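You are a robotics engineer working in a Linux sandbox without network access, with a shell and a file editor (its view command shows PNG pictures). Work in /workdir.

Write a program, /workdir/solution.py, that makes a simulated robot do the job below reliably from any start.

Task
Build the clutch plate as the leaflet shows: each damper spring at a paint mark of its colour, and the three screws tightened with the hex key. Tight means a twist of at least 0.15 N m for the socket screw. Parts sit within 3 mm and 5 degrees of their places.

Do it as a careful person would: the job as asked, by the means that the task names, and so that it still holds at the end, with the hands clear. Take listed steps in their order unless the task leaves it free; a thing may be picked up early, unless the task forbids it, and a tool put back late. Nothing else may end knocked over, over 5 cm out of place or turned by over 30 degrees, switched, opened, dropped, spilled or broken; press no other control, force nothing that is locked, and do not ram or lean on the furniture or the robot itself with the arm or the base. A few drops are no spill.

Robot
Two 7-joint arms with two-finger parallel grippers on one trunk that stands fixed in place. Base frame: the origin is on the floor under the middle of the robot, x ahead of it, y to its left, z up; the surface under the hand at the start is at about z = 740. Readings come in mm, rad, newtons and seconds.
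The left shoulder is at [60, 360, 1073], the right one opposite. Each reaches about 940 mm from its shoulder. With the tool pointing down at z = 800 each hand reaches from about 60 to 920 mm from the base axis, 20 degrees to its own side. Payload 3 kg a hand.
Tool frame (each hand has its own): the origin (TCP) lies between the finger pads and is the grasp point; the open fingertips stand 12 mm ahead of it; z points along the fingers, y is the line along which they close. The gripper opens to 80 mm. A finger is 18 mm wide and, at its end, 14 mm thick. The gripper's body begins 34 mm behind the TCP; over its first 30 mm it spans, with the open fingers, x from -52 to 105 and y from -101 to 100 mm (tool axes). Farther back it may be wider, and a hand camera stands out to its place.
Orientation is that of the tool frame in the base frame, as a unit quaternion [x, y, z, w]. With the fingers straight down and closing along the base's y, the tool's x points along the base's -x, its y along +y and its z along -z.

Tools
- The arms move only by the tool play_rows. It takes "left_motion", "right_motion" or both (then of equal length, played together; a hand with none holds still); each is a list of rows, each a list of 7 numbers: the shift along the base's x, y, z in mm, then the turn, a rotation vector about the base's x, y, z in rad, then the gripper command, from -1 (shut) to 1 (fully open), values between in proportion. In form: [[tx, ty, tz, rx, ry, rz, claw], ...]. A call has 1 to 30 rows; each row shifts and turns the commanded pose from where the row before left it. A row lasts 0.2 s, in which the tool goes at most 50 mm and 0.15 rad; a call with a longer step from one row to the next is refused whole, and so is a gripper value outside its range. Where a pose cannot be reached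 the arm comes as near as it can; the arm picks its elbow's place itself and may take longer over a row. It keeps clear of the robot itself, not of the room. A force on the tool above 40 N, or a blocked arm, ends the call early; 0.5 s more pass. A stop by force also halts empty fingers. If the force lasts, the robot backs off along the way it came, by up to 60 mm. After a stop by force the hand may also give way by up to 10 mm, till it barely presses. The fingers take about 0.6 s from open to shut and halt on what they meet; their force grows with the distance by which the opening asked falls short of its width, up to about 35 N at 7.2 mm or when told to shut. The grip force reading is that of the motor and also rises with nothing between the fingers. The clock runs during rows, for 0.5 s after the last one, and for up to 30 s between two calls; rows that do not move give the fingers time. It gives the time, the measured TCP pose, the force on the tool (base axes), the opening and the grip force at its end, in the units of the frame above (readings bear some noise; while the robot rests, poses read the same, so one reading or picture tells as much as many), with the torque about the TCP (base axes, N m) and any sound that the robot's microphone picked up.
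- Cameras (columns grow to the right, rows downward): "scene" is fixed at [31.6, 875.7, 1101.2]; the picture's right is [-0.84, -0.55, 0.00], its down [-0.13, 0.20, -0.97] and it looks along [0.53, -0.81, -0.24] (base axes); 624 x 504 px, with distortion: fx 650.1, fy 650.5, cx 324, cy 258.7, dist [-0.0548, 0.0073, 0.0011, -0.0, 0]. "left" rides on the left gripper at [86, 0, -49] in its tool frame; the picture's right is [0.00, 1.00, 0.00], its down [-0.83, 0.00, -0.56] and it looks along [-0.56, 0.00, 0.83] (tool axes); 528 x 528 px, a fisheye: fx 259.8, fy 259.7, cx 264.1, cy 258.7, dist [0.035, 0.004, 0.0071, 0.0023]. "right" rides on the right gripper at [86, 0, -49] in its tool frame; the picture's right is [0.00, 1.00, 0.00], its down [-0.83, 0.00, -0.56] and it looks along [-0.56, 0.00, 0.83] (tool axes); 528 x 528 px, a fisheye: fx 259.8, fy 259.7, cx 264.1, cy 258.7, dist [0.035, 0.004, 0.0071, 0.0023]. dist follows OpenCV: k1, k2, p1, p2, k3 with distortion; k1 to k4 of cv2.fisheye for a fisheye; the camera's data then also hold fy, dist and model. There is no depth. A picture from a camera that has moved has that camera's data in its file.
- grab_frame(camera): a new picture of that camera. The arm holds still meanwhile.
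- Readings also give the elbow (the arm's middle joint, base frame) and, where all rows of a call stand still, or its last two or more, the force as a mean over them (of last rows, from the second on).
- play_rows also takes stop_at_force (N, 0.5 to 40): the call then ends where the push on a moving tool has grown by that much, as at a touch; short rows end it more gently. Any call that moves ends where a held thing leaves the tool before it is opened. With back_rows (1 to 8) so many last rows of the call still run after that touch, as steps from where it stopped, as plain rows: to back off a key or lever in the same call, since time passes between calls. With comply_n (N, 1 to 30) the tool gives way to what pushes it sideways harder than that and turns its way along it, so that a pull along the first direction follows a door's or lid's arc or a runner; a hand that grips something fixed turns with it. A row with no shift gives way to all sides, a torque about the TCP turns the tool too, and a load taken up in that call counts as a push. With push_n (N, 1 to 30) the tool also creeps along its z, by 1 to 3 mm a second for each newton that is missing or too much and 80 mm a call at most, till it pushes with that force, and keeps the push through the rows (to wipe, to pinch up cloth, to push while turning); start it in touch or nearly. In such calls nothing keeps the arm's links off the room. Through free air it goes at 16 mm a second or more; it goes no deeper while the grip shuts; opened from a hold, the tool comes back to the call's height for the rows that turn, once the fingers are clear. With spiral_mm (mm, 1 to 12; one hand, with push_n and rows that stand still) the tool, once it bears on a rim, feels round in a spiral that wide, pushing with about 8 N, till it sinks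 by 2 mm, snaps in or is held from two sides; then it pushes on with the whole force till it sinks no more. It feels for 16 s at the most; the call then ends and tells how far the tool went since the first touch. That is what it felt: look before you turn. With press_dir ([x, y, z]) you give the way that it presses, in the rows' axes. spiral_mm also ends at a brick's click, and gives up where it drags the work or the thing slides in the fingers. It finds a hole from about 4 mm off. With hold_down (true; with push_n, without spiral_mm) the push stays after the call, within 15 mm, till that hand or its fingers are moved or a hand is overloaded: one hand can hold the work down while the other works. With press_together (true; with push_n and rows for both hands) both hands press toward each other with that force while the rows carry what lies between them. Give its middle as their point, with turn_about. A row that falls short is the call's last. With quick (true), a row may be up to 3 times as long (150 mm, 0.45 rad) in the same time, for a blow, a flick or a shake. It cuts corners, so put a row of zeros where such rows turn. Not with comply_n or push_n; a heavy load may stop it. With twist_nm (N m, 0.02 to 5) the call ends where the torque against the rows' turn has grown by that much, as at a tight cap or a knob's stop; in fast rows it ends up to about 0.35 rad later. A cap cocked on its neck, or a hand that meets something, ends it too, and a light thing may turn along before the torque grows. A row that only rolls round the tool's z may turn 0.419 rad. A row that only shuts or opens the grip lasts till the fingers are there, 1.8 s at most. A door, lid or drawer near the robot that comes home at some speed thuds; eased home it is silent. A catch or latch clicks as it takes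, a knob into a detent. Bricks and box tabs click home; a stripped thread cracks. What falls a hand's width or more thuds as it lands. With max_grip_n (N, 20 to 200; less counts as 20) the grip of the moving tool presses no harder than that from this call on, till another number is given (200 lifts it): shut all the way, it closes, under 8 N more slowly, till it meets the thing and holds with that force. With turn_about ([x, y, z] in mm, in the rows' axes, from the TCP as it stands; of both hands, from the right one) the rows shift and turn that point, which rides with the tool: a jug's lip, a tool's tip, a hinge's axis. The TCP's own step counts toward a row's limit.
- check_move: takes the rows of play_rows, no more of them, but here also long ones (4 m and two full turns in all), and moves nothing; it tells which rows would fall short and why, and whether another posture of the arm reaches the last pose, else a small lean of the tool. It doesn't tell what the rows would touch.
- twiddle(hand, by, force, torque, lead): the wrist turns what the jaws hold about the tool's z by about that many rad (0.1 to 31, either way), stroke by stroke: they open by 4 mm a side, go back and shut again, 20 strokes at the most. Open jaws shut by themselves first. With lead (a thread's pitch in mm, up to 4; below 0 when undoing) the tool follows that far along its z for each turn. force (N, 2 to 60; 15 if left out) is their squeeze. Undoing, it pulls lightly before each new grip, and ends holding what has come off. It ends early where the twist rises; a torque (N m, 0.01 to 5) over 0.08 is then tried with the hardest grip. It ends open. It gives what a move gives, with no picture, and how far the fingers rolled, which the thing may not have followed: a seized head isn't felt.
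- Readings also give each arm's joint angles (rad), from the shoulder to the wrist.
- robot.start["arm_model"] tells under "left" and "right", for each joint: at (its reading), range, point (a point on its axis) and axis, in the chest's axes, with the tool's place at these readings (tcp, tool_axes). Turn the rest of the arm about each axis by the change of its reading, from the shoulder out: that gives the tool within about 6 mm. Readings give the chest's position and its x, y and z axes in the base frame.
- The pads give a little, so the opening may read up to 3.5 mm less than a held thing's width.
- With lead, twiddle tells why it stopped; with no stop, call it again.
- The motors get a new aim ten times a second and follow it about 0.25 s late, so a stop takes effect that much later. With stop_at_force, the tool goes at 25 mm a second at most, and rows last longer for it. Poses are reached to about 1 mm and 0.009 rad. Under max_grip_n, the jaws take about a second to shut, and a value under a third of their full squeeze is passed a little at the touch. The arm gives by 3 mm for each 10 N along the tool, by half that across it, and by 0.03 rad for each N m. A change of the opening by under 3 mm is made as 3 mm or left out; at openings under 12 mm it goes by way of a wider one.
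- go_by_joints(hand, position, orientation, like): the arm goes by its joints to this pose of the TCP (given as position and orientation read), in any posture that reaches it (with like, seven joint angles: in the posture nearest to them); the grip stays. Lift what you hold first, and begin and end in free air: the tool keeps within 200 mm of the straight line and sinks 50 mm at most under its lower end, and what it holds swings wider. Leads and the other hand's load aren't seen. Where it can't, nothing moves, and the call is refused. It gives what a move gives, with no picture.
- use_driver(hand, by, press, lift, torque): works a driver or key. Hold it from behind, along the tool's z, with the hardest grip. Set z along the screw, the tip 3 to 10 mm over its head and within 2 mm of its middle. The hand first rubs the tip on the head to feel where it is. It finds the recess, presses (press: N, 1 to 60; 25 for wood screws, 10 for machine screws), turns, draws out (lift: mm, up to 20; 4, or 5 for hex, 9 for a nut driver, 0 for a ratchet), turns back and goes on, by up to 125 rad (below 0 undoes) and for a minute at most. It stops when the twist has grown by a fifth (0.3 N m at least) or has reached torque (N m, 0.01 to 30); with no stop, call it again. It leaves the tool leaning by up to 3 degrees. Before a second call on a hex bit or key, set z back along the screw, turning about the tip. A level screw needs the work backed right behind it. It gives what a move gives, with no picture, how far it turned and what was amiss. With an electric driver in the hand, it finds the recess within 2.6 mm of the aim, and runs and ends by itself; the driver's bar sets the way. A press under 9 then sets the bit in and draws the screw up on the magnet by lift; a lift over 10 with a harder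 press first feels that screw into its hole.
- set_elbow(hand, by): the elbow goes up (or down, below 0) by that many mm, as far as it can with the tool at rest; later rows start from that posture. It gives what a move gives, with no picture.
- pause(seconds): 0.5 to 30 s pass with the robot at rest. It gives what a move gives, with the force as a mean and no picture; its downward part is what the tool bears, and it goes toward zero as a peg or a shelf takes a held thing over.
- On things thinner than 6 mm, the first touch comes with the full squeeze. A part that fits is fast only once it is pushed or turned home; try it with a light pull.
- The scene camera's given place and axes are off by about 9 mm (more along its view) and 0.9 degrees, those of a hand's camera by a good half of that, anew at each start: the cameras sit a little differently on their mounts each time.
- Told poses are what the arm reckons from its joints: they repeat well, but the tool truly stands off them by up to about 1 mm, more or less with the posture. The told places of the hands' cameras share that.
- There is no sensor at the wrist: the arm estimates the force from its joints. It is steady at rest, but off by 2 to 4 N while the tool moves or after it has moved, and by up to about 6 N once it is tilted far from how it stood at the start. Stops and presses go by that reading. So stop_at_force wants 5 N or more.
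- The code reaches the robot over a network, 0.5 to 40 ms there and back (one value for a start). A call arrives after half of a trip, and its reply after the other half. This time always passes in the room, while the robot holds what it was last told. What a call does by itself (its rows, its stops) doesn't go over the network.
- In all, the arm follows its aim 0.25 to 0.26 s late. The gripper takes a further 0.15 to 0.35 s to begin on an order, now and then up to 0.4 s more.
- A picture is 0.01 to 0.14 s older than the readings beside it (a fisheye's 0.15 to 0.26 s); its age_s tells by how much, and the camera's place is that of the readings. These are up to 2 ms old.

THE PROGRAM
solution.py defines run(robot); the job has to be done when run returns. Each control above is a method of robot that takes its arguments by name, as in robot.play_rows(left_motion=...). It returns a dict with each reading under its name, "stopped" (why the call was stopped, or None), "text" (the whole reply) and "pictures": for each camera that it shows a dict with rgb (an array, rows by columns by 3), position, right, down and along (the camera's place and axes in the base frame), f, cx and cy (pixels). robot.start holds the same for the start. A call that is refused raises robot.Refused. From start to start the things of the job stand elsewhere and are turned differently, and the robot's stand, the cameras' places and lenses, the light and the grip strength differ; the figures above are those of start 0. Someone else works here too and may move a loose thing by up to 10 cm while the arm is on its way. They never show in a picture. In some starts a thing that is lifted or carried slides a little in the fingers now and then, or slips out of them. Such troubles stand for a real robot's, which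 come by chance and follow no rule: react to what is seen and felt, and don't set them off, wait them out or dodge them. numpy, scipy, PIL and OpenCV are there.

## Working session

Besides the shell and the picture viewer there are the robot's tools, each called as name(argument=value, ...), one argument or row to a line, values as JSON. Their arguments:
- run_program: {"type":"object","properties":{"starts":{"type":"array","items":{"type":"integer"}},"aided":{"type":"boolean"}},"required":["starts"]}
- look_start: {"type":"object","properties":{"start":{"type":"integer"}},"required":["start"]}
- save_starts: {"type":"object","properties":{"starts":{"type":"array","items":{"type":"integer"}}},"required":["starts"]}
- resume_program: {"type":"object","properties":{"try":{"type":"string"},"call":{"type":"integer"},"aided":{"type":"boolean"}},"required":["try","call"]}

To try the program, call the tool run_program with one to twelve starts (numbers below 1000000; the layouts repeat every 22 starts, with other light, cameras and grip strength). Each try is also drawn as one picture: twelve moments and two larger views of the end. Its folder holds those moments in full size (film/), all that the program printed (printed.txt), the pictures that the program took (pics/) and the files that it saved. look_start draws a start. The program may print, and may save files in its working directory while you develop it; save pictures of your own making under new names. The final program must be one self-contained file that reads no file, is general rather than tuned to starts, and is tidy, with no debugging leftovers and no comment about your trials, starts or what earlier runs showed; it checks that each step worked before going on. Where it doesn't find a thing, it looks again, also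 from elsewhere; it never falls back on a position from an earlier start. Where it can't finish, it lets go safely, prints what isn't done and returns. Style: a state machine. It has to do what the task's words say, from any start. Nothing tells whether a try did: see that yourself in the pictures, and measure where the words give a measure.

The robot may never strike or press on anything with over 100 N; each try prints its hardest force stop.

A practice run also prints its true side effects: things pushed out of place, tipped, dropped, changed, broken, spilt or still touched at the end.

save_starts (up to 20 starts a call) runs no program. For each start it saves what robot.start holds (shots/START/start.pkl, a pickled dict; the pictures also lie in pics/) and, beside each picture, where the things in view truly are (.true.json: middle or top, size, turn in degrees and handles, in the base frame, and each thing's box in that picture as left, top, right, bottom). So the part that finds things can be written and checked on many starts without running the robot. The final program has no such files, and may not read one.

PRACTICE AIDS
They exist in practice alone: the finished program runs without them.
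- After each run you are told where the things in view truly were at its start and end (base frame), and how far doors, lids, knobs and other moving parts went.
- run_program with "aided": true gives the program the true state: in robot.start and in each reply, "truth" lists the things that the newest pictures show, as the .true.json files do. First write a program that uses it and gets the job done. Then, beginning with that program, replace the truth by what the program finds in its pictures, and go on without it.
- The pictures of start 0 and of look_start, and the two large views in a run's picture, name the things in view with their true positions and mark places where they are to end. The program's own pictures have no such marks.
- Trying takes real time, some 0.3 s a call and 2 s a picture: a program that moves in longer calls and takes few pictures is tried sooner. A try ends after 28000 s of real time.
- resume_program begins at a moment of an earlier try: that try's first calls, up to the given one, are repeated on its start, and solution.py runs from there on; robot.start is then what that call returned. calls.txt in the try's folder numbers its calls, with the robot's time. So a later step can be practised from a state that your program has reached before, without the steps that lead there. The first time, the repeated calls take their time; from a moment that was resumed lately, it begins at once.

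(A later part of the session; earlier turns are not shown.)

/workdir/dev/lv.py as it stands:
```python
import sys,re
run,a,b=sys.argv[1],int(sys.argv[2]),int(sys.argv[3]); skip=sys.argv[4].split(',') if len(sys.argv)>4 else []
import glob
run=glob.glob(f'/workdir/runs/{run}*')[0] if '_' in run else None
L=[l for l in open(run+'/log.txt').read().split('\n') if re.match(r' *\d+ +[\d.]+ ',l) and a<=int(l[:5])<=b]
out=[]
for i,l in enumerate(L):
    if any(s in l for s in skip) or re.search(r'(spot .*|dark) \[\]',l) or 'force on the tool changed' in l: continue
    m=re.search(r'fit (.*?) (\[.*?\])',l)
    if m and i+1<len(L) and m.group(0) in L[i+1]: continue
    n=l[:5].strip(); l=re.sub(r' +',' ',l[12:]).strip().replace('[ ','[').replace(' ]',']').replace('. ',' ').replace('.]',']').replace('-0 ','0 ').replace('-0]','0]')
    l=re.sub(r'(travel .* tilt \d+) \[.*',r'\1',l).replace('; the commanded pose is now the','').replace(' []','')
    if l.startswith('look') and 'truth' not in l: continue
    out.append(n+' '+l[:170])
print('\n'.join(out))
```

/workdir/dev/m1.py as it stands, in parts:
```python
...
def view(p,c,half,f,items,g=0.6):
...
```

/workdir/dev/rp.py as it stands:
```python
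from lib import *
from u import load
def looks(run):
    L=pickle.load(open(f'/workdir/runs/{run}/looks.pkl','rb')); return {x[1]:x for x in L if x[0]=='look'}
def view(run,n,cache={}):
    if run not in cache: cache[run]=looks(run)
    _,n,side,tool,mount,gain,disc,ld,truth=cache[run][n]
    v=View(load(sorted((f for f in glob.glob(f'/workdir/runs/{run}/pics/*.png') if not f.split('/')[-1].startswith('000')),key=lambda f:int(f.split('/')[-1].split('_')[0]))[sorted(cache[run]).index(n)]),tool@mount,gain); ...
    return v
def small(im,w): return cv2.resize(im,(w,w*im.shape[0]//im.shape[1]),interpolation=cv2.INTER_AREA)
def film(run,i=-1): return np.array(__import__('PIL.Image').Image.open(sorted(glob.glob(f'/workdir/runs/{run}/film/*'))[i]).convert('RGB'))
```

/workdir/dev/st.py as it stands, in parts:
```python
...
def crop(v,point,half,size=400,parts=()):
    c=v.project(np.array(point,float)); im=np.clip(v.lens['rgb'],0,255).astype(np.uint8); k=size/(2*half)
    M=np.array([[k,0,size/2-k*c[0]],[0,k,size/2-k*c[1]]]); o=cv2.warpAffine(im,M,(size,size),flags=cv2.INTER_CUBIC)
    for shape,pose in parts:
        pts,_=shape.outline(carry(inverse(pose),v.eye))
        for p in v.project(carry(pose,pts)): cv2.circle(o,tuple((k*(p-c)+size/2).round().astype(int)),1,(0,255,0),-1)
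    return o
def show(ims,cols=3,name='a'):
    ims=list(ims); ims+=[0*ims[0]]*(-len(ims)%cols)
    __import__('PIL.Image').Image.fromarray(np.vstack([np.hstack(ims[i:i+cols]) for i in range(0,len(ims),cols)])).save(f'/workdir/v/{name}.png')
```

run_program(
  starts=[242,243,244,245,248,250,251,253,256,258],
  aided=true,
)

```text
start 242: the program ran to its end; ended at 1175 s after 1010 calls; force stops 0; side effects: none; picture: runs/029_start242/film.png
truly, at the start (base frame, mm): splined hub middle [607.0, 332.0, 768.0], turned -90.0 degrees; damper cover middle [611.0, -266.0, 759.0], turned -179.0 degrees; friction washer middle [473.0, -120.0, 761.0], turned -90.0 degrees; friction washer middle [473.0, -270.0, 761.0], turned -90.0 degrees; blue preload ring middle [473.0, -195.0, 761.0], turned -90.0 degrees; red damper spring middle [560.0, 445.0, 762.0], turned -109.0 degrees; yellow damper spring middle [421.0, 405.0, 762.0], turned -90.0 degrees; red damper spring middle [472.0, 310.0, 762.0], turned -180.0 degrees; yellow damper spring middle [421.0, 337.0, 762.0], turned -90.0 degrees; red damper spring middle [483.0, 269.0, 762.0], turned -90.0 degrees; yellow damper spring middle [421.0, 269.0, 762.0], turned -90.0 degrees; socket screw middle [359.0, -36.0, 750.0], turned 148.0 degrees; socket screw middle [405.0, -158.0, 763.0], turned -90.0 degrees; socket screw middle [357.0, -198.0, 750.0], turned -165.0 degrees; long hex key middle [403.0, -280.0, 810.0], turned -90.0 degrees; lined clutch disc middle [547.0, 70.0, 788.0], turned -90.0 degrees
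truly, at the end (base frame, mm): splined hub middle [547.0, 70.0, 797.0], turned 150.0 degrees; damper cover middle [547.0, 70.0, 799.0], turned 150.0 degrees; blue preload ring middle [547.0, 70.0, 791.0], turned 20.0 degrees; red damper spring middle [593.0, 96.0, 784.0], turned -60.0 degrees; yellow damper spring middle [502.0, 44.0, 784.0], turned 120.0 degrees; red damper spring middle [502.0, 96.0, 784.0], turned -120.0 degrees; yellow damper spring middle [547.0, 121.0, 784.0], turned 180.0 degrees; red damper spring middle [547.0, 18.0, 784.0], turned 180.0 degrees; yellow damper spring middle [592.0, 44.0, 784.0], turned -120.0 degrees; socket screw middle [477.0, 70.0, 800.0], turned 128.0 degrees; socket screw middle [582.0, 9.0, 800.0], turned -80.0 degrees; socket screw middle [582.0, 131.0, 800.0], turned 24.0 degrees
t=1175 real=4120 ['146:the red spring does not sit rightly', '164:the red spring does not sit rightly', '266:the red spring does not sit rightly', '288:the red spring does not sit rightly', '444:the yellow spring does not sit rightly']

start 243: the program ran to its end; ended at 1023 s after 877 calls; force stops 0; side effects: none; picture: runs/029_start243/film.png
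truly, at the start (base frame, mm): splined hub middle [515.0, 295.0, 768.0], turned 149.0 degrees; damper cover middle [507.0, -338.0, 759.0], turned -90.0 degrees; friction washer middle [373.0, -270.0, 761.0], turned -90.0 degrees; friction washer middle [373.0, -420.0, 761.0], turned -90.0 degrees; blue preload ring middle [373.0, -345.0, 761.0], turned -90.0 degrees; red damper spring middle [364.0, 219.0, 762.0], turned -13.0 degrees; yellow damper spring middle [313.0, 293.0, 762.0], turned 134.0 degrees; red damper spring middle [383.0, 187.0, 762.0], turned -90.0 degrees; yellow damper spring middle [321.0, 187.0, 762.0], turned -90.0 degrees; red damper spring middle [500.0, 150.0, 762.0], turned -157.0 degrees; yellow damper spring middle [321.0, 119.0, 762.0], turned -90.0 degrees; socket screw middle [305.0, -260.0, 763.0], turned -90.0 degrees; socket screw middle [252.0, -313.0, 746.0], turned -57.0 degrees; socket screw middle [305.0, -356.0, 763.0], turned -90.0 degrees; clutch plate leaflet middle [745.0, -94.0, 873.0], turned -86.0 degrees; lined clutch disc middle [447.0, -80.0, 788.0], turned -90.0 degrees
truly, at the end (base frame, mm): splined hub middle [447.0, -79.0, 797.0], turned 30.0 degrees; damper cover middle [447.0, -79.0, 804.0], turned 149.0 degrees; red damper spring middle [492.0, -53.0, 784.0], turned -60.0 degrees; yellow damper spring middle [447.0, -28.0, 784.0], turned 0.0 degrees; red damper spring middle [402.0, -53.0, 790.0], turned 62.0 degrees; yellow damper spring middle [402.0, -106.0, 784.0], turned -60.0 degrees; red damper spring middle [447.0, -132.0, 784.0], turned 180.0 degrees; yellow damper spring middle [492.0, -106.0, 784.0], turned 61.0 degrees; socket screw middle [305.0, -260.0, 763.0], turned -90.0 degrees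; socket screw middle [252.0, -313.0, 746.0], turned -57.0 degrees; socket screw middle [305.0, -356.0, 763.0], turned -90.0 degrees
skipped red spring 320
Not in place: cover, screw, screw, screw, hex key. Screws put in but not tightened: 0
t=1022 real=3736 ['166:the red spring does not sit rightly', '188:the red spring does not sit rightly', '228:the red spring does not sit rightly', '250:the red spring does not sit rightly', '274:the left arm did not get to its place']

start 244: the program ran to its end; ended at 1372 s after 1054 calls; force stops 0; side effects: none; picture: runs/029_start244/film.png
truly, at the start (base frame, mm): splined hub middle [794.0, 338.0, 768.0], turned -76.0 degrees; damper cover middle [807.0, -288.0, 759.0], turned -90.0 degrees; friction washer middle [673.0, -220.0, 761.0], turned -90.0 degrees; friction washer middle [673.0, -370.0, 761.0], turned -90.0 degrees; blue preload ring middle [673.0, -295.0, 761.0], turned -90.0 degrees; red damper spring middle [662.0, 347.0, 762.0], turned 120.0 degrees; yellow damper spring middle [661.0, 285.0, 762.0], turned -72.0 degrees; red damper spring middle [683.0, 237.0, 762.0], turned -90.0 degrees; yellow damper spring middle [588.0, 220.0, 762.0], turned 111.0 degrees; red damper spring middle [683.0, 169.0, 762.0], turned -90.0 degrees; yellow damper spring middle [621.0, 169.0, 762.0], turned -90.0 degrees; socket screw middle [605.0, -210.0, 763.0], turned -90.0 degrees; socket screw middle [605.0, -258.0, 763.0], turned -90.0 degrees; socket screw middle [552.0, -286.0, 746.0], turned -124.0 degrees; long hex key middle [603.0, -380.0, 810.0], turned -90.0 degrees; lined clutch disc middle [747.0, -30.0, 788.0], turned -90.0 degrees
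truly, at the end (base frame, mm): splined hub middle [747.0, -29.0, 797.0], turned 150.0 degrees; damper cover middle [747.0, -29.0, 799.0], turned -90.0 degrees; red damper spring middle [747.0, -82.0, 784.0], turned 0.0 degrees; yellow damper spring middle [702.0, -56.0, 784.0], turned 120.0 degrees; red damper spring middle [792.0, -3.0, 784.0], turned 120.0 degrees; yellow damper spring middle [747.0, 22.0, 784.0], turned -179.0 degrees; red damper spring middle [702.0, -4.0, 784.0], turned 60.0 degrees; yellow damper spring middle [792.0, -56.0, 784.0], turned -120.0 degrees; socket screw middle [677.0, -30.0, 800.0], turned -58.0 degrees; socket screw middle [782.0, -90.0, 800.0], turned -55.0 degrees; socket screw middle [704.0, -108.0, 784.0], turned -37.0 degrees
skipped screw 1053
t=1372 real=4524 ['147:the red spring does not sit rightly', '167:the red spring does not sit rightly', '327:the yellow spring does not sit rightly', '346:the yellow spring does not sit rightly', '978:no screw is within reach']

start 245: the program ran to its end; ended at 1414 s after 1162 calls; force stops 0; side effects: none; picture: runs/029_start245/film.png
truly, at the start (base frame, mm): splined hub middle [604.0, 408.0, 768.0], turned -142.0 degrees; damper cover middle [557.0, -188.0, 759.0], turned -90.0 degrees; friction washer middle [423.0, -120.0, 761.0], turned -90.0 degrees; friction washer middle [423.0, -270.0, 761.0], turned -90.0 degrees; blue preload ring middle [423.0, -195.0, 761.0], turned -90.0 degrees; red damper spring middle [412.0, 440.0, 762.0], turned -12.0 degrees; yellow damper spring middle [312.0, 511.0, 750.0], turned 34.0 degrees; red damper spring middle [433.0, 337.0, 762.0], turned -90.0 degrees; yellow damper spring middle [371.0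, 337.0, 762.0], turned -90.0 degrees; red damper spring middle [433.0, 269.0, 762.0], turned -90.0 degrees; yellow damper spring middle [371.0, 269.0, 762.0], turned -90.0 degrees; socket screw middle [355.0, -110.0, 763.0], turned -90.0 degrees; socket screw middle [311.0, -134.0, 750.0], turned 176.0 degrees; socket screw middle [317.0, -195.0, 747.0], turned -84.0 degrees; long hex key middle [353.0, -280.0, 810.0], turned -90.0 degrees; lined clutch disc middle [497.0, 70.0, 788.0], turned -90.0 degrees
truly, at the end (base frame, mm): splined hub middle [497.0, 70.0, 797.0], turned 150.0 degrees; damper cover middle [497.0, 70.0, 799.0], turned -90.0 degrees; red damper spring middle [542.0, 96.0, 784.0], turned -60.0 degrees; yellow damper spring middle [497.0, 122.0, 784.0], turned 0.0 degrees; red damper spring middle [452.0, 96.0, 784.0], turned 60.0 degrees; yellow damper spring middle [453.0, 44.0, 784.0], turned -60.0 degrees; red damper spring middle [497.0, 18.0, 784.0], turned 180.0 degrees; yellow damper spring middle [543.0, 44.0, 784.0], turned -120.0 degrees; socket screw middle [532.0, 9.0, 800.0], turned 148.0 degrees; socket screw middle [532.0, 131.0, 800.0], turned -128.0 degrees; socket screw middle [427.0, 70.0, 800.0], turned 51.0 degrees
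t=1414 real=4755 ['121:the red spring does not sit rightly', '211:the red spring does not sit rightly', '229:the red spring does not sit rightly', '326:the red spring does not sit rightly', '344:the red spring does not sit rightly']

start 248: the program ran to its end; ended at 1308 s after 1083 calls; force stops 0; side effects: none; picture: runs/029_start248/film.png
truly, at the start (base frame, mm): splined hub middle [757.0, 182.0, 768.0], turned -90.0 degrees; damper cover middle [783.0, -423.0, 759.0], turned 99.0 degrees; friction washer middle [623.0, -270.0, 761.0], turned -90.0 degrees; friction washer middle [623.0, -420.0, 761.0], turned -90.0 degrees; blue preload ring middle [623.0, -345.0, 761.0], turned -90.0 degrees; red damper spring middle [708.0, 403.0, 750.0], turned -1.0 degrees; yellow damper spring middle [590.0, 293.0, 762.0], turned -130.0 degrees; red damper spring middle [633.0, 187.0, 762.0], turned -90.0 degrees; yellow damper spring middle [571.0, 187.0, 762.0], turned -90.0 degrees; red damper spring middle [633.0, 119.0, 762.0], turned -90.0 degrees; yellow damper spring middle [571.0, 119.0, 762.0], turned -90.0 degrees; socket screw middle [526.0, -259.0, 758.0], turned -15.0 degrees; socket screw middle [555.0, -308.0, 763.0], turned -90.0 degrees; socket screw middle [555.0, -356.0, 763.0], turned -90.0 degrees; long hex key middle [553.0, -430.0, 810.0], turned -90.0 degrees; lined clutch disc middle [697.0, -80.0, 788.0], turned -90.0 degrees
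truly, at the end (base frame, mm): splined hub middle [697.0, -80.0, 797.0], turned -90.0 degrees; damper cover middle [697.0, -80.0, 799.0], turned 150.0 degrees; red damper spring middle [652.0, -54.0, 784.0], turned -120.0 degrees; yellow damper spring middle [742.0, -106.0, 784.0], turned -120.0 degrees; red damper spring middle [742.0, -53.0, 784.0], turned 120.0 degrees; yellow damper spring middle [697.0, -28.0, 784.0], turned 0.0 degrees; red damper spring middle [697.0, -131.0, 784.0], turned 180.0 degrees; yellow damper spring middle [653.0, -106.0, 784.0], turned 120.0 degrees; socket screw middle [732.0, -19.0, 800.0], turned 5.0 degrees; socket screw middle [732.0, -141.0, 800.0], turned -58.0 degrees; socket screw middle [627.0, -80.0, 800.0], turned -111.0 degrees
t=1308 real=4473 ['76:the hub is not where it was seen', '188:the red spring does not sit rightly', '210:the red spring does not sit rightly', '331:the red spring does not sit rightly', '353:the red spring does not sit rightly']

start 250: the program ran to its end; ended at 1562 s after 1291 calls; force stops 1, the hardest at 40 N; side effects: none; picture: runs/029_start250/film.png
truly, at the start (base frame, mm): splined hub middle [557.0, 282.0, 768.0], turned -90.0 degrees; damper cover middle [582.0, -335.0, 759.0], turned 75.0 degrees; friction washer middle [423.0, -170.0, 761.0], turned -90.0 degrees; friction washer middle [423.0, -320.0, 761.0], turned -90.0 degrees; blue preload ring middle [423.0, -245.0, 761.0], turned -90.0 degrees; red damper spring middle [502.0, 412.0, 762.0], turned -171.0 degrees; yellow damper spring middle [372.0, 400.0, 762.0], turned -121.0 degrees; red damper spring middle [401.0, 337.0, 762.0], turned 29.0 degrees; yellow damper spring middle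 [333.0, 335.0, 762.0], turned -105.0 degrees; red damper spring middle [431.0, 248.0, 762.0], turned 96.0 degrees; yellow damper spring middle [328.0, 266.0, 762.0], turned -98.0 degrees; socket screw middle [320.0, -79.0, 750.0], turned -117.0 degrees; socket screw middle [355.0, -208.0, 763.0], turned -90.0 degrees; socket screw middle [355.0, -256.0, 763.0], turned -90.0 degrees; long hex key middle [353.0, -330.0, 810.0], turned -90.0 degrees; lined clutch disc middle [497.0, 20.0, 788.0], turned -90.0 degrees
truly, at the end (base frame, mm): splined hub middle [497.0, 20.0, 797.0], turned 150.0 degrees; damper cover middle [496.0, 20.0, 799.0], turned 30.0 degrees; red damper spring middle [496.0, -32.0, 784.0], turned 180.0 degrees; yellow damper spring middle [451.0, -6.0, 784.0], turned -60.0 degrees; red damper spring middle [452.0, 46.0, 784.0], turned 60.0 degrees; yellow damper spring middle [541.0, -6.0, 784.0], turned 61.0 degrees; red damper spring middle [541.0, 46.0, 784.0], turned 120.0 degrees; yellow damper spring middle [344.0, 231.0, 762.0], turned -57.0 degrees; socket screw middle [531.0, -41.0, 800.0], turned 47.0 degrees; socket screw middle [426.0, 20.0, 800.0], turned 152.0 degrees; socket screw middle [532.0, 80.0, 800.0], turned 44.0 degrees
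skipped yellow spring 388
t=1562 real=5185 ['179:the red spring does not sit rightly', '200:the red spring does not sit rightly', '300:the yellow spring does not sit rightly', '318:the yellow spring does not sit rightly', '344:the yellow spring is no longer rightly in the jaws']

start 251: the program ran to its end; ended at 1572 s after 1290 calls; force stops 0; side effects: none; picture: runs/029_start251/film.png
truly, at the start (base frame, mm): splined hub middle [577.0, 271.0, 768.0], turned -170.0 degrees; damper cover middle [584.0, -434.0, 759.0], turned -91.0 degrees; friction washer middle [423.0, -270.0, 761.0], turned -90.0 degrees; friction washer middle [423.0, -420.0, 761.0], turned -90.0 degrees; blue preload ring middle [423.0, -345.0, 761.0], turned -90.0 degrees; red damper spring middle [433.0, 255.0, 762.0], turned -90.0 degrees; yellow damper spring middle [401.0, 307.0, 762.0], turned 156.0 degrees; red damper spring middle [433.0, 187.0, 762.0], turned -90.0 degrees; yellow damper spring middle [344.0, 200.0, 762.0], turned -129.0 degrees; red damper spring middle [496.0, 120.0, 762.0], turned 80.0 degrees; yellow damper spring middle [371.0, 119.0, 762.0], turned -90.0 degrees; socket screw middle [303.0, -282.0, 746.0], turned -148.0 degrees; socket screw middle [355.0, -308.0, 763.0], turned -90.0 degrees; socket screw middle [298.0, -336.0, 746.0], turned 23.0 degrees; long hex key middle [353.0, -430.0, 810.0], turned -90.0 degrees; lined clutch disc middle [497.0, -80.0, 788.0], turned -90.0 degrees
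truly, at the end (base frame, mm): splined hub middle [497.0, -80.0, 797.0], turned 30.0 degrees; damper cover middle [497.0, -79.0, 799.0], turned 150.0 degrees; red damper spring middle [452.0, -54.0, 784.0], turned 60.0 degrees; yellow damper spring middle [542.0, -106.0, 784.0], turned -120.0 degrees; red damper spring middle [497.0, -132.0, 784.0], turned 0.0 degrees; yellow damper spring middle [497.0, -27.0, 784.0], turned 180.0 degrees; red damper spring middle [542.0, -54.0, 784.0], turned 119.0 degrees; yellow damper spring middle [452.0, -106.0, 784.0], turned 120.0 degrees; socket screw middle [532.0, -140.0, 800.0], turned -122.0 degrees; socket screw middle [507.0, -132.0, 799.0], turned -174.0 degrees; socket screw middle [532.0, -19.0, 800.0], turned 35.0 degrees
skipped screw 1289
t=1572 real=4973 ['264:the yellow spring does not sit rightly', '289:the jaws did not close rightly on the yellow sprin', '309:the yellow spring does not sit rightly', '333:the jaws did not close rightly on the yellow sprin', '667:what was sighted is no screw']

start 253: the program ran to its end; ended at 1584 s after 1316 calls; force stops 0; side effects: none; picture: runs/029_start253/film.png
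truly, at the start (base frame, mm): splined hub middle [703.0, 352.0, 768.0], turned -150.0 degrees; damper cover middle [688.0, -323.0, 759.0], turned 2.0 degrees; friction washer middle [523.0, -170.0, 761.0], turned -90.0 degrees; friction washer middle [523.0, -320.0, 761.0], turned -90.0 degrees; blue preload ring middle [523.0, -245.0, 761.0], turned -90.0 degrees; red damper spring middle [533.0, 355.0, 762.0], turned -90.0 degrees; yellow damper spring middle [468.0, 397.0, 762.0], turned -91.0 degrees; red damper spring middle [533.0, 287.0, 762.0], turned -90.0 degrees; yellow damper spring middle [454.0, 312.0, 762.0], turned 159.0 degrees; red damper spring middle [533.0, 219.0, 762.0], turned -90.0 degrees; yellow damper spring middle [471.0, 219.0, 762.0], turned -90.0 degrees; socket screw middle [417.0, -187.0, 746.0], turned -41.0 degrees; socket screw middle [467.0, -221.0, 758.0], turned 111.0 degrees; socket screw middle [455.0, -256.0, 763.0], turned -90.0 degrees; long hex key middle [453.0, -330.0, 810.0], turned -90.0 degrees; lined clutch disc middle [597.0, 20.0, 788.0], turned -90.0 degrees
truly, at the end (base frame, mm): splined hub middle [597.0, 20.0, 797.0], turned 150.0 degrees; damper cover middle [597.0, 21.0, 799.0], turned -90.0 degrees; red damper spring middle [552.0, 46.0, 784.0], turned 61.0 degrees; yellow damper spring middle [643.0, -6.0, 784.0], turned 60.0 degrees; red damper spring middle [598.0, -32.0, 784.0], turned -180.0 degrees; yellow damper spring middle [552.0, -6.0, 784.0], turned -60.0 degrees; red damper spring middle [642.0, 46.0, 784.0], turned -59.0 degrees; yellow damper spring middle [597.0, 72.0, 784.0], turned -180.0 degrees; socket screw middle [632.0, 81.0, 800.0], turned 17.0 degrees; socket screw middle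 [527.0, 20.0, 800.0], turned 127.0 degrees; socket screw middle [536.0, -38.0, 784.0], turned 68.0 degrees
skipped screw 1315
t=1584 real=5127 ['156:the red spring does not sit rightly', '174:the red spring does not sit rightly', '195:the jaws did not close rightly on the red spring', '267:the red spring does not sit rightly', '289:the red spring does not sit rightly']

start 256: the program ran to its end; ended at 1351 s after 1130 calls; force stops 0; side effects: none; picture: runs/029_start256/film.png
truly, at the start (base frame, mm): splined hub middle [607.0, 232.0, 768.0], turned -90.0 degrees; damper cover middle [621.0, -354.0, 759.0], turned -167.0 degrees; friction washer middle [473.0, -220.0, 761.0], turned -90.0 degrees; friction washer middle [473.0, -370.0, 761.0], turned -90.0 degrees; blue preload ring middle [473.0, -295.0, 761.0], turned -90.0 degrees; red damper spring middle [466.0, 354.0, 762.0], turned 154.0 degrees; yellow damper spring middle [412.0, 366.0, 762.0], turned 22.0 degrees; red damper spring middle [444.0, 264.0, 762.0], turned 173.0 degrees; yellow damper spring middle [385.0, 215.0, 762.0], turned 172.0 degrees; red damper spring middle [483.0, 169.0, 762.0], turned -90.0 degrees; yellow damper spring middle [421.0, 169.0, 762.0], turned -90.0 degrees; socket screw middle [405.0, -210.0, 763.0], turned -90.0 degrees; socket screw middle [405.0, -258.0, 763.0], turned -90.0 degrees; socket screw middle [368.0, -321.0, 750.0], turned -163.0 degrees; lined clutch disc middle [547.0, -30.0, 788.0], turned -90.0 degrees; long hex key middle [403.0, -380.0, 810.0], turned -90.0 degrees
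truly, at the end (base frame, mm): splined hub middle [547.0, -30.0, 797.0], turned -90.0 degrees; damper cover middle [547.0, -30.0, 799.0], turned 150.0 degrees; red damper spring middle [502.0, -4.0, 784.0], turned 60.0 degrees; yellow damper spring middle [547.0, 22.0, 784.0], turned 0.0 degrees; red damper spring middle [547.0, -82.0, 784.0], turned -180.0 degrees; yellow damper spring middle [592.0, -56.0, 784.0], turned -120.0 degrees; red damper spring middle [592.0, -4.0, 784.0], turned 120.0 degrees; yellow damper spring middle [502.0, -56.0, 784.0], turned -59.0 degrees; socket screw middle [582.0, 31.0, 800.0], turned 172.0 degrees; socket screw middle [553.0, -120.0, 784.0], turned -146.0 degrees; socket screw middle [582.0, -91.0, 800.0], turned 138.0 degrees
skipped screw 1129
t=1351 real=4355 ['124:the red spring does not sit rightly', '145:the red spring does not sit rightly', '222:the fingers met something on their way to the red ', '711:the screw is no longer rightly in the jaws', '908:the jaws did not close rightly on the screw']

start 258: the program ran to its end; ended at 1505 s after 1260 calls; force stops 1, the hardest at 44 N; side effects: none; picture: runs/029_start258/film.png
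truly, at the start (base frame, mm): splined hub middle [662.0, 334.0, 768.0], turned -82.0 degrees; damper cover middle [607.0, -238.0, 759.0], turned -90.0 degrees; friction washer middle [473.0, -170.0, 761.0], turned -90.0 degrees; friction washer middle [473.0, -320.0, 761.0], turned -90.0 degrees; blue preload ring middle [473.0, -245.0, 761.0], turned -90.0 degrees; red damper spring middle [440.0, 338.0, 762.0], turned -131.0 degrees; yellow damper spring middle [354.0, 371.0, 750.0], turned 139.0 degrees; red damper spring middle [542.0, 314.0, 762.0], turned 106.0 degrees; yellow damper spring middle [380.0, 268.0, 762.0], turned -5.0 degrees; red damper spring middle [483.0, 219.0, 762.0], turned -90.0 degrees; yellow damper spring middle [421.0, 219.0, 762.0], turned -90.0 degrees; socket screw middle [405.0, -160.0, 763.0], turned -90.0 degrees; socket screw middle [353.0, -186.0, 746.0], turned 152.0 degrees; socket screw middle [367.0, -246.0, 746.0], turned 180.0 degrees; clutch plate leaflet middle [814.0, -92.0, 873.0], turned -91.0 degrees; long hex key middle [403.0, -330.0, 810.0], turned -90.0 degrees
truly, at the end (base frame, mm): splined hub middle [547.0, 20.0, 797.0], turned -90.0 degrees; damper cover middle [547.0, 20.0, 799.0], turned -90.0 degrees; red damper spring middle [501.0, 46.0, 784.0], turned -120.0 degrees; yellow damper spring middle [547.0, 71.0, 784.0], turned -180.0 degrees; red damper spring middle [547.0, -32.0, 784.0], turned 0.0 degrees; yellow damper spring middle [502.0, -7.0, 784.0], turned -60.0 degrees; red damper spring middle [592.0, 46.0, 784.0], turned 120.0 degrees; yellow damper spring middle [592.0, -7.0, 784.0], turned -120.0 degrees; socket screw middle [582.0, -41.0, 800.0], turned -94.0 degrees; socket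 screw middle [476.0, 25.0, 799.0], turned 8.0 degrees; socket screw middle [582.0, 81.0, 800.0], turned -78.0 degrees
skipped screw 1259
t=1505 real=4808 ['152:the red spring does not sit rightly', '174:the red spring does not sit rightly', '269:the red spring does not sit rightly', '291:the red spring does not sit rightly', '313:the jaws did not close rightly on the red spring']
```

```bash
cd /workdir; ls runs | tail -12; ls runs/029_start242; cd dev; OMP_NUM_THREADS=1 python t80.py 029 | cut -c1-200
```

```text
028_start238
028_start241
029_start242
029_start243
029_start244
029_start245
029_start248
029_start250
029_start251
029_start253
029_start256
029_start258
calls.txt
film
film.png
log.txt
looks.pkl
pics
printed.txt
solution.py
states.pkl
     242 136 red spring at [ -4. -52. 813.] -> [([2.0, -52.0, 791.0], 17)] done@ [231] recov 2
     242 433 yellow spring at [  5.  52. 813.] -> [([-0.0, 51.0, 790.0], 24)] done@ [534] recov 2
     242 837 screw at [-83.  27. 830.] -> [([-89.0, 27.0, 785.0], 62)] done@ [887] recov 1
SKIP 243 217 red spring at [-42.  31. 812.] -> [([-44.0, 27.0, 790.0], 24)] done@ [320] recov 4
     243 361 yellow spring at [-49. -19. 812.] -> [([-45.0, -27.0, 790.0], 32)] done@ [458] recov 2
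     243 499 yellow spring at [  5.  52. 813.] -> [([-0.0, 52.0, 790.0], 32)] done@ [603] recov 2
     244 136 red spring at [ 38.  30. 813.] -> [([43.0, 26.0, 790.0], 24)] done@ [236] recov 2
     244 316 yellow spring at [ -4.  52. 812.] -> [([-0.0, 51.0, 790.0], 24)] done@ [415] recov 2
     244 569 screw at [-93. -88. 819.] -> [([-90.0, -80.0, 790.0], 0)] done@ [647] recov 2
     244 600 screw at [-82. -56. 832.] -> [([-82.0, -55.0, 790.0], 0)] done@ [647] recov 1
     244 671 screw at [   7. -108.  830.] -> [([9.0, -109.0, 786.0], 74)] done@ [746] recov 1
SKIP 244 830 screw at [-81.  13. 848.] -> [([-109.0, 32.0, 786.0], 75)] done@ [] recov 3
SKIP 244 890 screw at [ -60. -101.  833.] -> [([-43.0, -78.0, 784.0], 89)] done@ [] recov 2
     245 111 red spring at [  7. -52. 813.] -> [([3.0, -53.0, 791.0], 27)] done@ [185] recov 1
     245 201 red spring at [ 48.  22. 813.] -> [([44.0, 26.0, 791.0], 18)] done@ [297] recov 2
     245 316 red spring at [-43.  30. 813.] -> [([-46.0, 26.0, 790.0], 23)] done@ [413] recov 2
     245 638 screw at [ -50. -115.  820.] -> [([-44.0, -109.0, 790.0], 0)] done@ [725] recov 2
     245 672 screw at [ -44. -109.  833.] -> [([-37.0, -104.0, 790.0], 0)] done@ [725] recov 1
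     245 823 screw at [-37.  65. 831.] -> [([-32.0, 64.0, 805.0], 0)] done@ [868] recov 1
     245 1011 screw at [-61. -49. 831.] -> [([-62.0, -45.0, 805.0], 0)] done@ [] recov 2
     245 1042 screw at [-61. -44. 848.] -> [([-63.0, -32.0, 800.0], 75)] done@ [] recov 1
     248 176 red spring at [ 39.  32. 813.] -> [([44.0, 27.0, 790.0], 25)] done@ [280] recov 2
     248 321 red spring at [ -6. -50. 813.] -> [([-0.0, -53.0, 790.0], 69)] done@ [422] recov 2
     248 438 yellow spring at [ -8.  52. 813.] -> [([-0.0, 51.0, 790.0], 23)] done@ [538] recov 2
     248 726 screw at [-74. -51. 834.] -> [([-147.0, -33.0, 758.0], 89)] done@ [806] recov 1
     248 891 screw at [-89.  51. 832.] -> [([-85.0, 51.0, 790.0], 0)] done@ [938] recov 1
     248 1000 screw at [-101.   59.  833.] -> [([-75.0, 63.0, 790.0], 0)] done@ [] recov 2
     248 1034 screw at [-37.  65. 831.] -> [([-35.0, 67.0, 805.0], 0)] done@ [] recov 1
     250 168 red spring at [ 49.  19. 813.] -> [([46.0, 23.0, 790.0], 26)] done@ [245] recov 2
SKIP 250 290 yellow spring at [ 47. -23. 813.] -> [([46.0, -25.0, 790.0], 24)] done@ [388] recov 4
     250 780 screw at [ -33. -102.  830.] -> [([-19.0, -86.0, 785.0], 62)] done@ [926] recov 2
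     250 852 screw at [-101.   59.  833.] -> [([-88.0, 62.0, 786.0], 74)] done@ [926] recov 1
     250 968 screw at [ -0. -88. 840.] -> [([-14.0, -123.0, 786.0], 74)] done@ [1104] recov 2
     250 1029 screw at [-77.  62. 831.] -> [([-79.0, 62.0, 786.0], 73)] done@ [1104] recov 1
     251 253 yellow spring at [  7.  52. 813.] -> [([4.0, 50.0, 790.0], 26)] done@ [404] recov 4
     251 531 screw at [ -3. -68. 843.] -> [([12.0, -53.0, 799.0], 65)] done@ [753] recov 3
     251 633 screw at [-58.  82. 831.] -> [([-37.0, 76.0, 784.0], 73)] done@ [753] recov 2
     251 945 screw at [-37. -66. 832.] -> [([-24.0, -51.0, 801.0], 89)] done@ [1056] recov 1
     253 146 red spring at [  6. -52. 813.] -> [([-0.0, -53.0, 791.0], 17)] done@ [240] recov 3
     253 256 red spring at [-47.  21. 812.] -> [([-46.0, 23.0, 790.0], 25)] done@ [357] recov 2
     253 373 yellow spring at [-49. -20. 812.] -> [([-44.0, -28.0, 790.0], 29)] done@ [480] recov 2
     253 738 screw at [-68. -77. 834.] -> [([-61.0, -58.0, 784.0], 75)] done@ [824] recov 1
     253 874 screw at [-114.   29.  833.] -> [([-97.0, 32.0, 787.0], 89)] done@ [1022] recov 2
     253 975 screw at [-102.   59.  833.] -> [([-89.0, 51.0, 790.0], 0)] done@ [1022] recov 1
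     256 112 red spring at [ 48.  20. 813.] -> [([46.0, 24.0, 790.0], 25)] done@ [213] recov 2
     256 525 screw at [-43. -76. 834.] -> [([6.0, -110.0, 786.0], 75)] done@ [612] recov 1
     256 637 screw at [ -13. -121.  820.] -> [([6.0, -90.0, 784.0], 89)] done@ [852] recov 3
     256 806 screw at [-65.  67. 832.] -> [([-52.0, 55.0, 805.0], 0)] done@ [852] recov 1
     258 140 red spring at [ 48.  21. 813.] -> [([44.0, 26.0, 790.0], 24)] done@ [242] recov 2
     258 258 red spring at [-43.  30. 813.] -> [([-45.0, 27.0, 790.0], 24)] done@ [382] recov 3
     258 598 screw at [ -41. -114.  820.] -> [([-21.0, -99.0, 790.0], 0)] done@ [648] recov 1
     258 746 screw at [-68. -10. 831.] -> [([-71.0, 5.0, 799.0], 55)] done@ [924] recov 2
     258 868 screw at [-102.  -59.  833.] -> [([-91.0, -52.0, 790.0], 0)] done@ [924] recov 1
```

```bash
cd /workdir; for s in "244 890 990" "253 738 790" "256 637 720" "251 531 600" "258 746 810"; do set -- $s; echo == $1; python dev/lv.py 029_start$1 $2 $3 "spot,travel,STATE recover,grip,fit SCREW_HEAD,loose,dark" | cut -c1-170 | head -26; done
```

```text
== 244
890 look right [687.3 -131 832.9] w 12.0 truth-load [-0.7 -0.1 0.7] y15.0 t0
890 fit screw [890] q=0.65 [689 -130.9 821.1] d [0.2 0 0.8] deg [0 -2 0]
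890 STATE place screw 2
890 ! TESTSLIP the held thing left the tool [687.3 -130.9 832.9]
893 TROUBLE the right arm was stopped on its way
895 STATE find screw 2
901 diff [(0.61, [672.0, -36.0]), (0.59, [700.0, -111.0])]
913 fit screw [905, 908, 913] q=0.51 [704.2 -107.4 784.7] d [0.1 -0.1 0] deg [0 0 0]
913 fit screw [913] q=0.49 [704.4 -107.7 784.7] d [0.2 -0.3 0] deg [0 0 0]
913 MISSED the screw cannot be grasped there
918 MISSED the screw is not where it was seen
930 fit screw [922, 925, 930] q=0.58 [704 -107.9 784.7] d [0 0 0] deg [0 0 0]
930 fit screw [930] q=0.49 [704.2 -108.1 784.4] d [0.2 -0.2 -0.3] deg [0 0 0]
930 MISSED the screw cannot be grasped there
946 diff
952 diff [(0.6, [702.0, -111.0]), (0.59, [673.0, -36.0])]
968 fit screw [959, 963, 968] q=0.32 [570.5 69.3 749.2] d [-0.5 0.2 0.9] deg [0 8.5 -2.6]
968 MISSED what was sighted is no screw
978 fit screw [972, 975, 978] q=0.22 [565 76.6 759.1] d [-0.4 0.3 0.4] deg [0 -8.6 6.6]
978 MISSED what was sighted is no screw
978 TROUBLE no screw is within reach
980 STATE find screw 2
== 253
738 ! TESTSLIP the held thing left the tool [528.5 -56.8 834.1]
741 TROUBLE the right arm was stopped on its way
743 STATE find screw 4
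749 diff [(0.61, [532.0, -35.0])]
758 fit screw [752, 755, 758] q=0.56 [535.6 -37.9 784.5] d [-0.1 0.1 0] deg [0 0 0]
758 fit screw [758] q=0.55 [535.7 -37.9 784.4] d [0.1 0.1 -0.1] deg [0 0 0]
758 MISSED the screw cannot be grasped there
769 fit screw [763, 766, 769] q=0.70 [631.4 -189.7 758.7] d [0.1 -0.1 0] deg [0 0 0]
769 fit screw [769] q=0.78 [631.9 -190.5 757.6] d [0.5 -0.8 -1] deg [0 0 0]
769 aim screw [631.4 -189.7 758.7] axis [-178.4 1.1] cost 14.0 hold 61 0.3 slant 15 truth [([631.0, -190.0, 758.0], 89)]
769 STATE pick screw 4
775 fit screw [763, 766, 769, 775] q=0.70 [631.5 -189.6 758.7] d [0.1 0 0] deg [0 0 0]
775 fit screw [775] q=0.77 [631.8 -189.4 758.5] d [0.4 0.1 -0.2] deg [0 0 0]
775 aim screw [631.5 -189.6 758.7] axis [-179.2 1.1] cost 14.0 hold 61 0.3 slant 15 truth [([631.0, -190.0, 758.0], 89)]
777 feel [623.1 -189.7 767.8] off [0 -0.2 0.1] F [-0.8, -0.3, 2.4] w 22.1
781 look right [623.2 -190.1 797.3] w 11.7 truth-load [-0.6 -0.1 -0.1] y-86.0 t89
781 fit screw [781] q=0.61 [631.6 -189.9 788.1] d [0 0 0.1] deg [0 1.2 0]
781 STATE place screw 4
786 look right [492.2 87.6 813.8] w 11.7 truth-load [0.7 -1.1 -0.2] y95.0 t1
786 fit screw [786] q=0.45 [495.5 78.3 806] d [0.3 -0.8 0.8] deg [0 7.8 0]
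787 feel [492 87.7 794.6] off [0 0 4.4] F [0.0, 0.3, 2.2] w 11.7
789 STATE find screw 4
== 256
637 ! TESTSLIP the held thing left the tool [533.7 -150.6 820.4]
640 TROUBLE the right arm was stopped on its way
642 STATE find screw 3
648 diff [(0.7, [554.0, -120.0]), (0.6, [592.0, 34.0])]
659 fit screw [651, 654, 659] q=0.52 [552.9 -119.8 784.7] d [0.1 0 0] deg [0 0 0]
659 fit screw [659] q=0.38 [552.7 -120 784.7] d [-0.2 -0.2 0] deg [0 0 0]
659 MISSED the screw cannot be grasped there
672 fit screw [663, 667, 672] q=0.63 [367.3 -321.4 751.2] d [0 0 0] deg [0 0 0]
672 fit screw [672] q=0.76 [367.5 -321.7 750.4] d [0.2 -0.3 -0.8] deg [0 0 0]
672 MISSED the screw cannot be grasped there
685 fit screw [677, 680, 685] q=0.54 [552.8 -120.2 784.7] d [0 0 0] deg [0 0 0]
685 fit screw [685] q=0.45 [552.9 -120.2 784.4] d [0.1 0 -0.3] deg [0 0 0]
685 MISSED the screw cannot be grasped there
699 fit screw [689, 694, 699] q=0.62 [367.3 -321.7 751.2] d [0 0 0] deg [0 0 0]
699 fit screw [699] q=0.59 [367.1 -322 751.1] d [-0.2 -0.3 -0.2] deg [0 0 0]
699 aim screw [367.3 -321.7 751.2] axis [-158.9 -36] cost 27.5 hold 66 8.8 slant 9 truth [([368.0, -321.0, 750.0], 125)]
699 STATE pick screw 3
705 fit screw [689, 694, 699, 705] q=0.50 [367.6 -321.6 751.3] d [0.2 0 0] deg [0 0 0]
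705 fit screw [705] q=0.56 [367.8 -321.6 750.8] d [0.3 0.1 -0.5] deg [0 0 0]
705 aim screw [367.6 -321.6 751.3] axis [-161.1 -37.1] cost 27.4 hold 66 8.7 slant 9 truth [([368.0, -321.0, 750.0], 125)]
707 feel [358.5 -322.9 755.3] off [-0.3 -0.3 0.3] F [1.9, -0.2, -0.5] w 28.1
711 look left [358.6 -323 785.3] w 0.0 truth-load [-29 2.7 -35] y26.0 t74
711 TROUBLE the screw is no longer rightly in the jaws
713 ! play_rows stopped in row 1 (left hand): the held thing left the tool
713 STATE find screw 3
== 251
531 ! TESTSLIP the held thing left the tool [494.8 -147.7 843.4]
534 TROUBLE the right arm was stopped on its way
536 STATE find screw 4
542 diff [(0.81, [509.0, -133.0])]
551 fit screw [545, 548, 551] q=0.40 [497.4 -130.6 799.5] d [0.5 -0.1 -1.6] deg [0 -4.5 -4.8]
551 MISSED what was sighted is no screw
563 fit screw [555, 560, 563] q=0.56 [302.8 -282.6 746.7] d [0.1 -0.1 0] deg [0 0 0]
563 fit screw [563] q=0.76 [303.1 -284.3 743.9] d [0.4 -1.7 -2.8] deg [0 0 0]
563 aim screw [302.8 -282.6 746.7] axis [-60.8 1.1] cost 28.2 hold 66 9.1 slant 17 truth [([303.0, -282.0, 746.0], 89)]
563 STATE pick screw 4
569 fit screw [555, 560, 563, 569] q=0.55 [302.8 -282.6 746.7] d [0.1 0 0] deg [0 0 0]
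569 fit screw [569] q=0.60 [301.7 -282.9 745.5] d [-1.1 -0.3 -1.2] deg [0 0 0]
569 aim screw [302.8 -282.6 746.7] axis [-60.6 1.1] cost 27.9 hold 66 9.1 slant 17 truth [([303.0, -282.0, 746.0], 89)]
571 feel [306.5 -282.5 756.2] off [0.3 0.1 -0.3] F [-0.5, 1.4, 1.5] w 27.9
575 look right [306.4 -282.4 786.6] w 20.5 truth-load [-0.4 0.6 -0.4] y-147.0 t89
575 STATE place screw 4
579 look right [477.9 130.4 783.7] w 20.5 truth-load [-0.9 -0.7 -0.8] y-87.0 t90
580 feel [477.7 129.7 764.6] off [0.3 1.3 3.9] F [0.0, 0.0, 0.1] w 20.5
582 STATE find screw 4
591 fit screw [585, 588, 591] q=0.74 [478.8 129.6 758.7] d [0 0 0] deg [0 0 0]
591 fit screw [591] q=0.73 [479 129.3 758.3] d [0.2 -0.4 -0.4] deg [0 0 0]
591 aim screw [478.8 129.6 758.7] axis [178.5 1.1] cost 13.7 hold 61 0.3 slant 15 truth [([478.0, 129.0, 758.0], 89)]
591 STATE pick screw 4
595 fit screw [585, 588, 591, 595] q=0.74 [478.9 129.6 758.7] d [0.1 0 0] deg [0 0 0]
595 fit screw [595] q=0.84 [479.5 129.6 758.3] d [0.6 0 -0.4] deg [0 0 0]
595 aim screw [478.9 129.6 758.7] axis [178.7 1.1] cost 13.6 hold 61 0.3 slant 15 truth [([478.0, 129.0, 758.0], 89)]
== 258
746 ! TESTSLIP the held thing left the tool [479.4 10.3 831.4]
749 TROUBLE the left arm was stopped on its way
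751 STATE find screw 3
758 diff [(0.64, [475.0, 29.0])]
767 fit screw [761, 764, 767] q=0.31 [485.2 31.6 801] d [0.4 0.3 -0.1] deg [0 -3.8 -3.5]
767 MISSED what was sighted is no screw
780 fit screw [770, 775, 780] q=0.52 [366.9 -245.9 746.7] d [-0.1 -0.1 0] deg [0 0 0]
780 fit screw [780] q=0.68 [367.1 -246.2 746.2] d [0.2 -0.2 -0.4] deg [0 0 0]
780 MISSED the screw cannot be grasped there
795 fit screw [785, 790, 795] q=0.57 [367.1 -246.1 746.7] d [0 0 0] deg [0 0 0]
795 fit screw [795] q=0.62 [367.4 -245.8 746] d [0.2 0.3 -0.6] deg [0 0 0]
795 aim screw [367.1 -246.1 746.7] axis [-90.3 1.1] cost 29.2 hold 66 12.5 slant 9 truth [([367.0, -246.0, 746.0], 89)]
795 STATE pick screw 3
801 fit screw [785, 790, 795, 801] q=0.51 [367.1 -246 746.7] d [0 0 0] deg [0 0 0]
801 fit screw [801] q=0.58 [367.1 -245.8 746.5] d [0 0.2 -0.2] deg [0 0 0]
801 aim screw [367.1 -246 746.7] axis [-90.1 1.1] cost 29.1 hold 66 12.5 slant 9 truth [([367.0, -246.0, 746.0], 89)]
803 feel [358 -246.1 755.3] off [0.2 -0.3 0.6] F [-2.9, -0.6, -2.7] w 28.1
807 look left [357.8 -245.7 784.6] w 19.1 truth-load [-0.7 -0.4 -0.4] y180.0 t89
810 STATE place screw 3
```

```bash
cd /workdir/dev; cat > t93.py <<'E'
from st import *
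ims=[]
for run,ns,p in (('029_start244',(905,908,913),(704,-108,785)),('029_start253',(752,755,758),(536,-38,785)),('029_start256',(651,654,659),(553,-120,785)),('029_start251',(545,548,551),(509,-133,799)),('029_start258',(761,764,767),(476,25,799))):
    for n in ns: ims.append(gam(crop(view(run,n),p,55,300),0.7))
show([ims[i+3*k] for i in range(3) for k in range(5)],5)
E
OMP_NUM_THREADS=1 python t93.py
```

```text
(no output)
```

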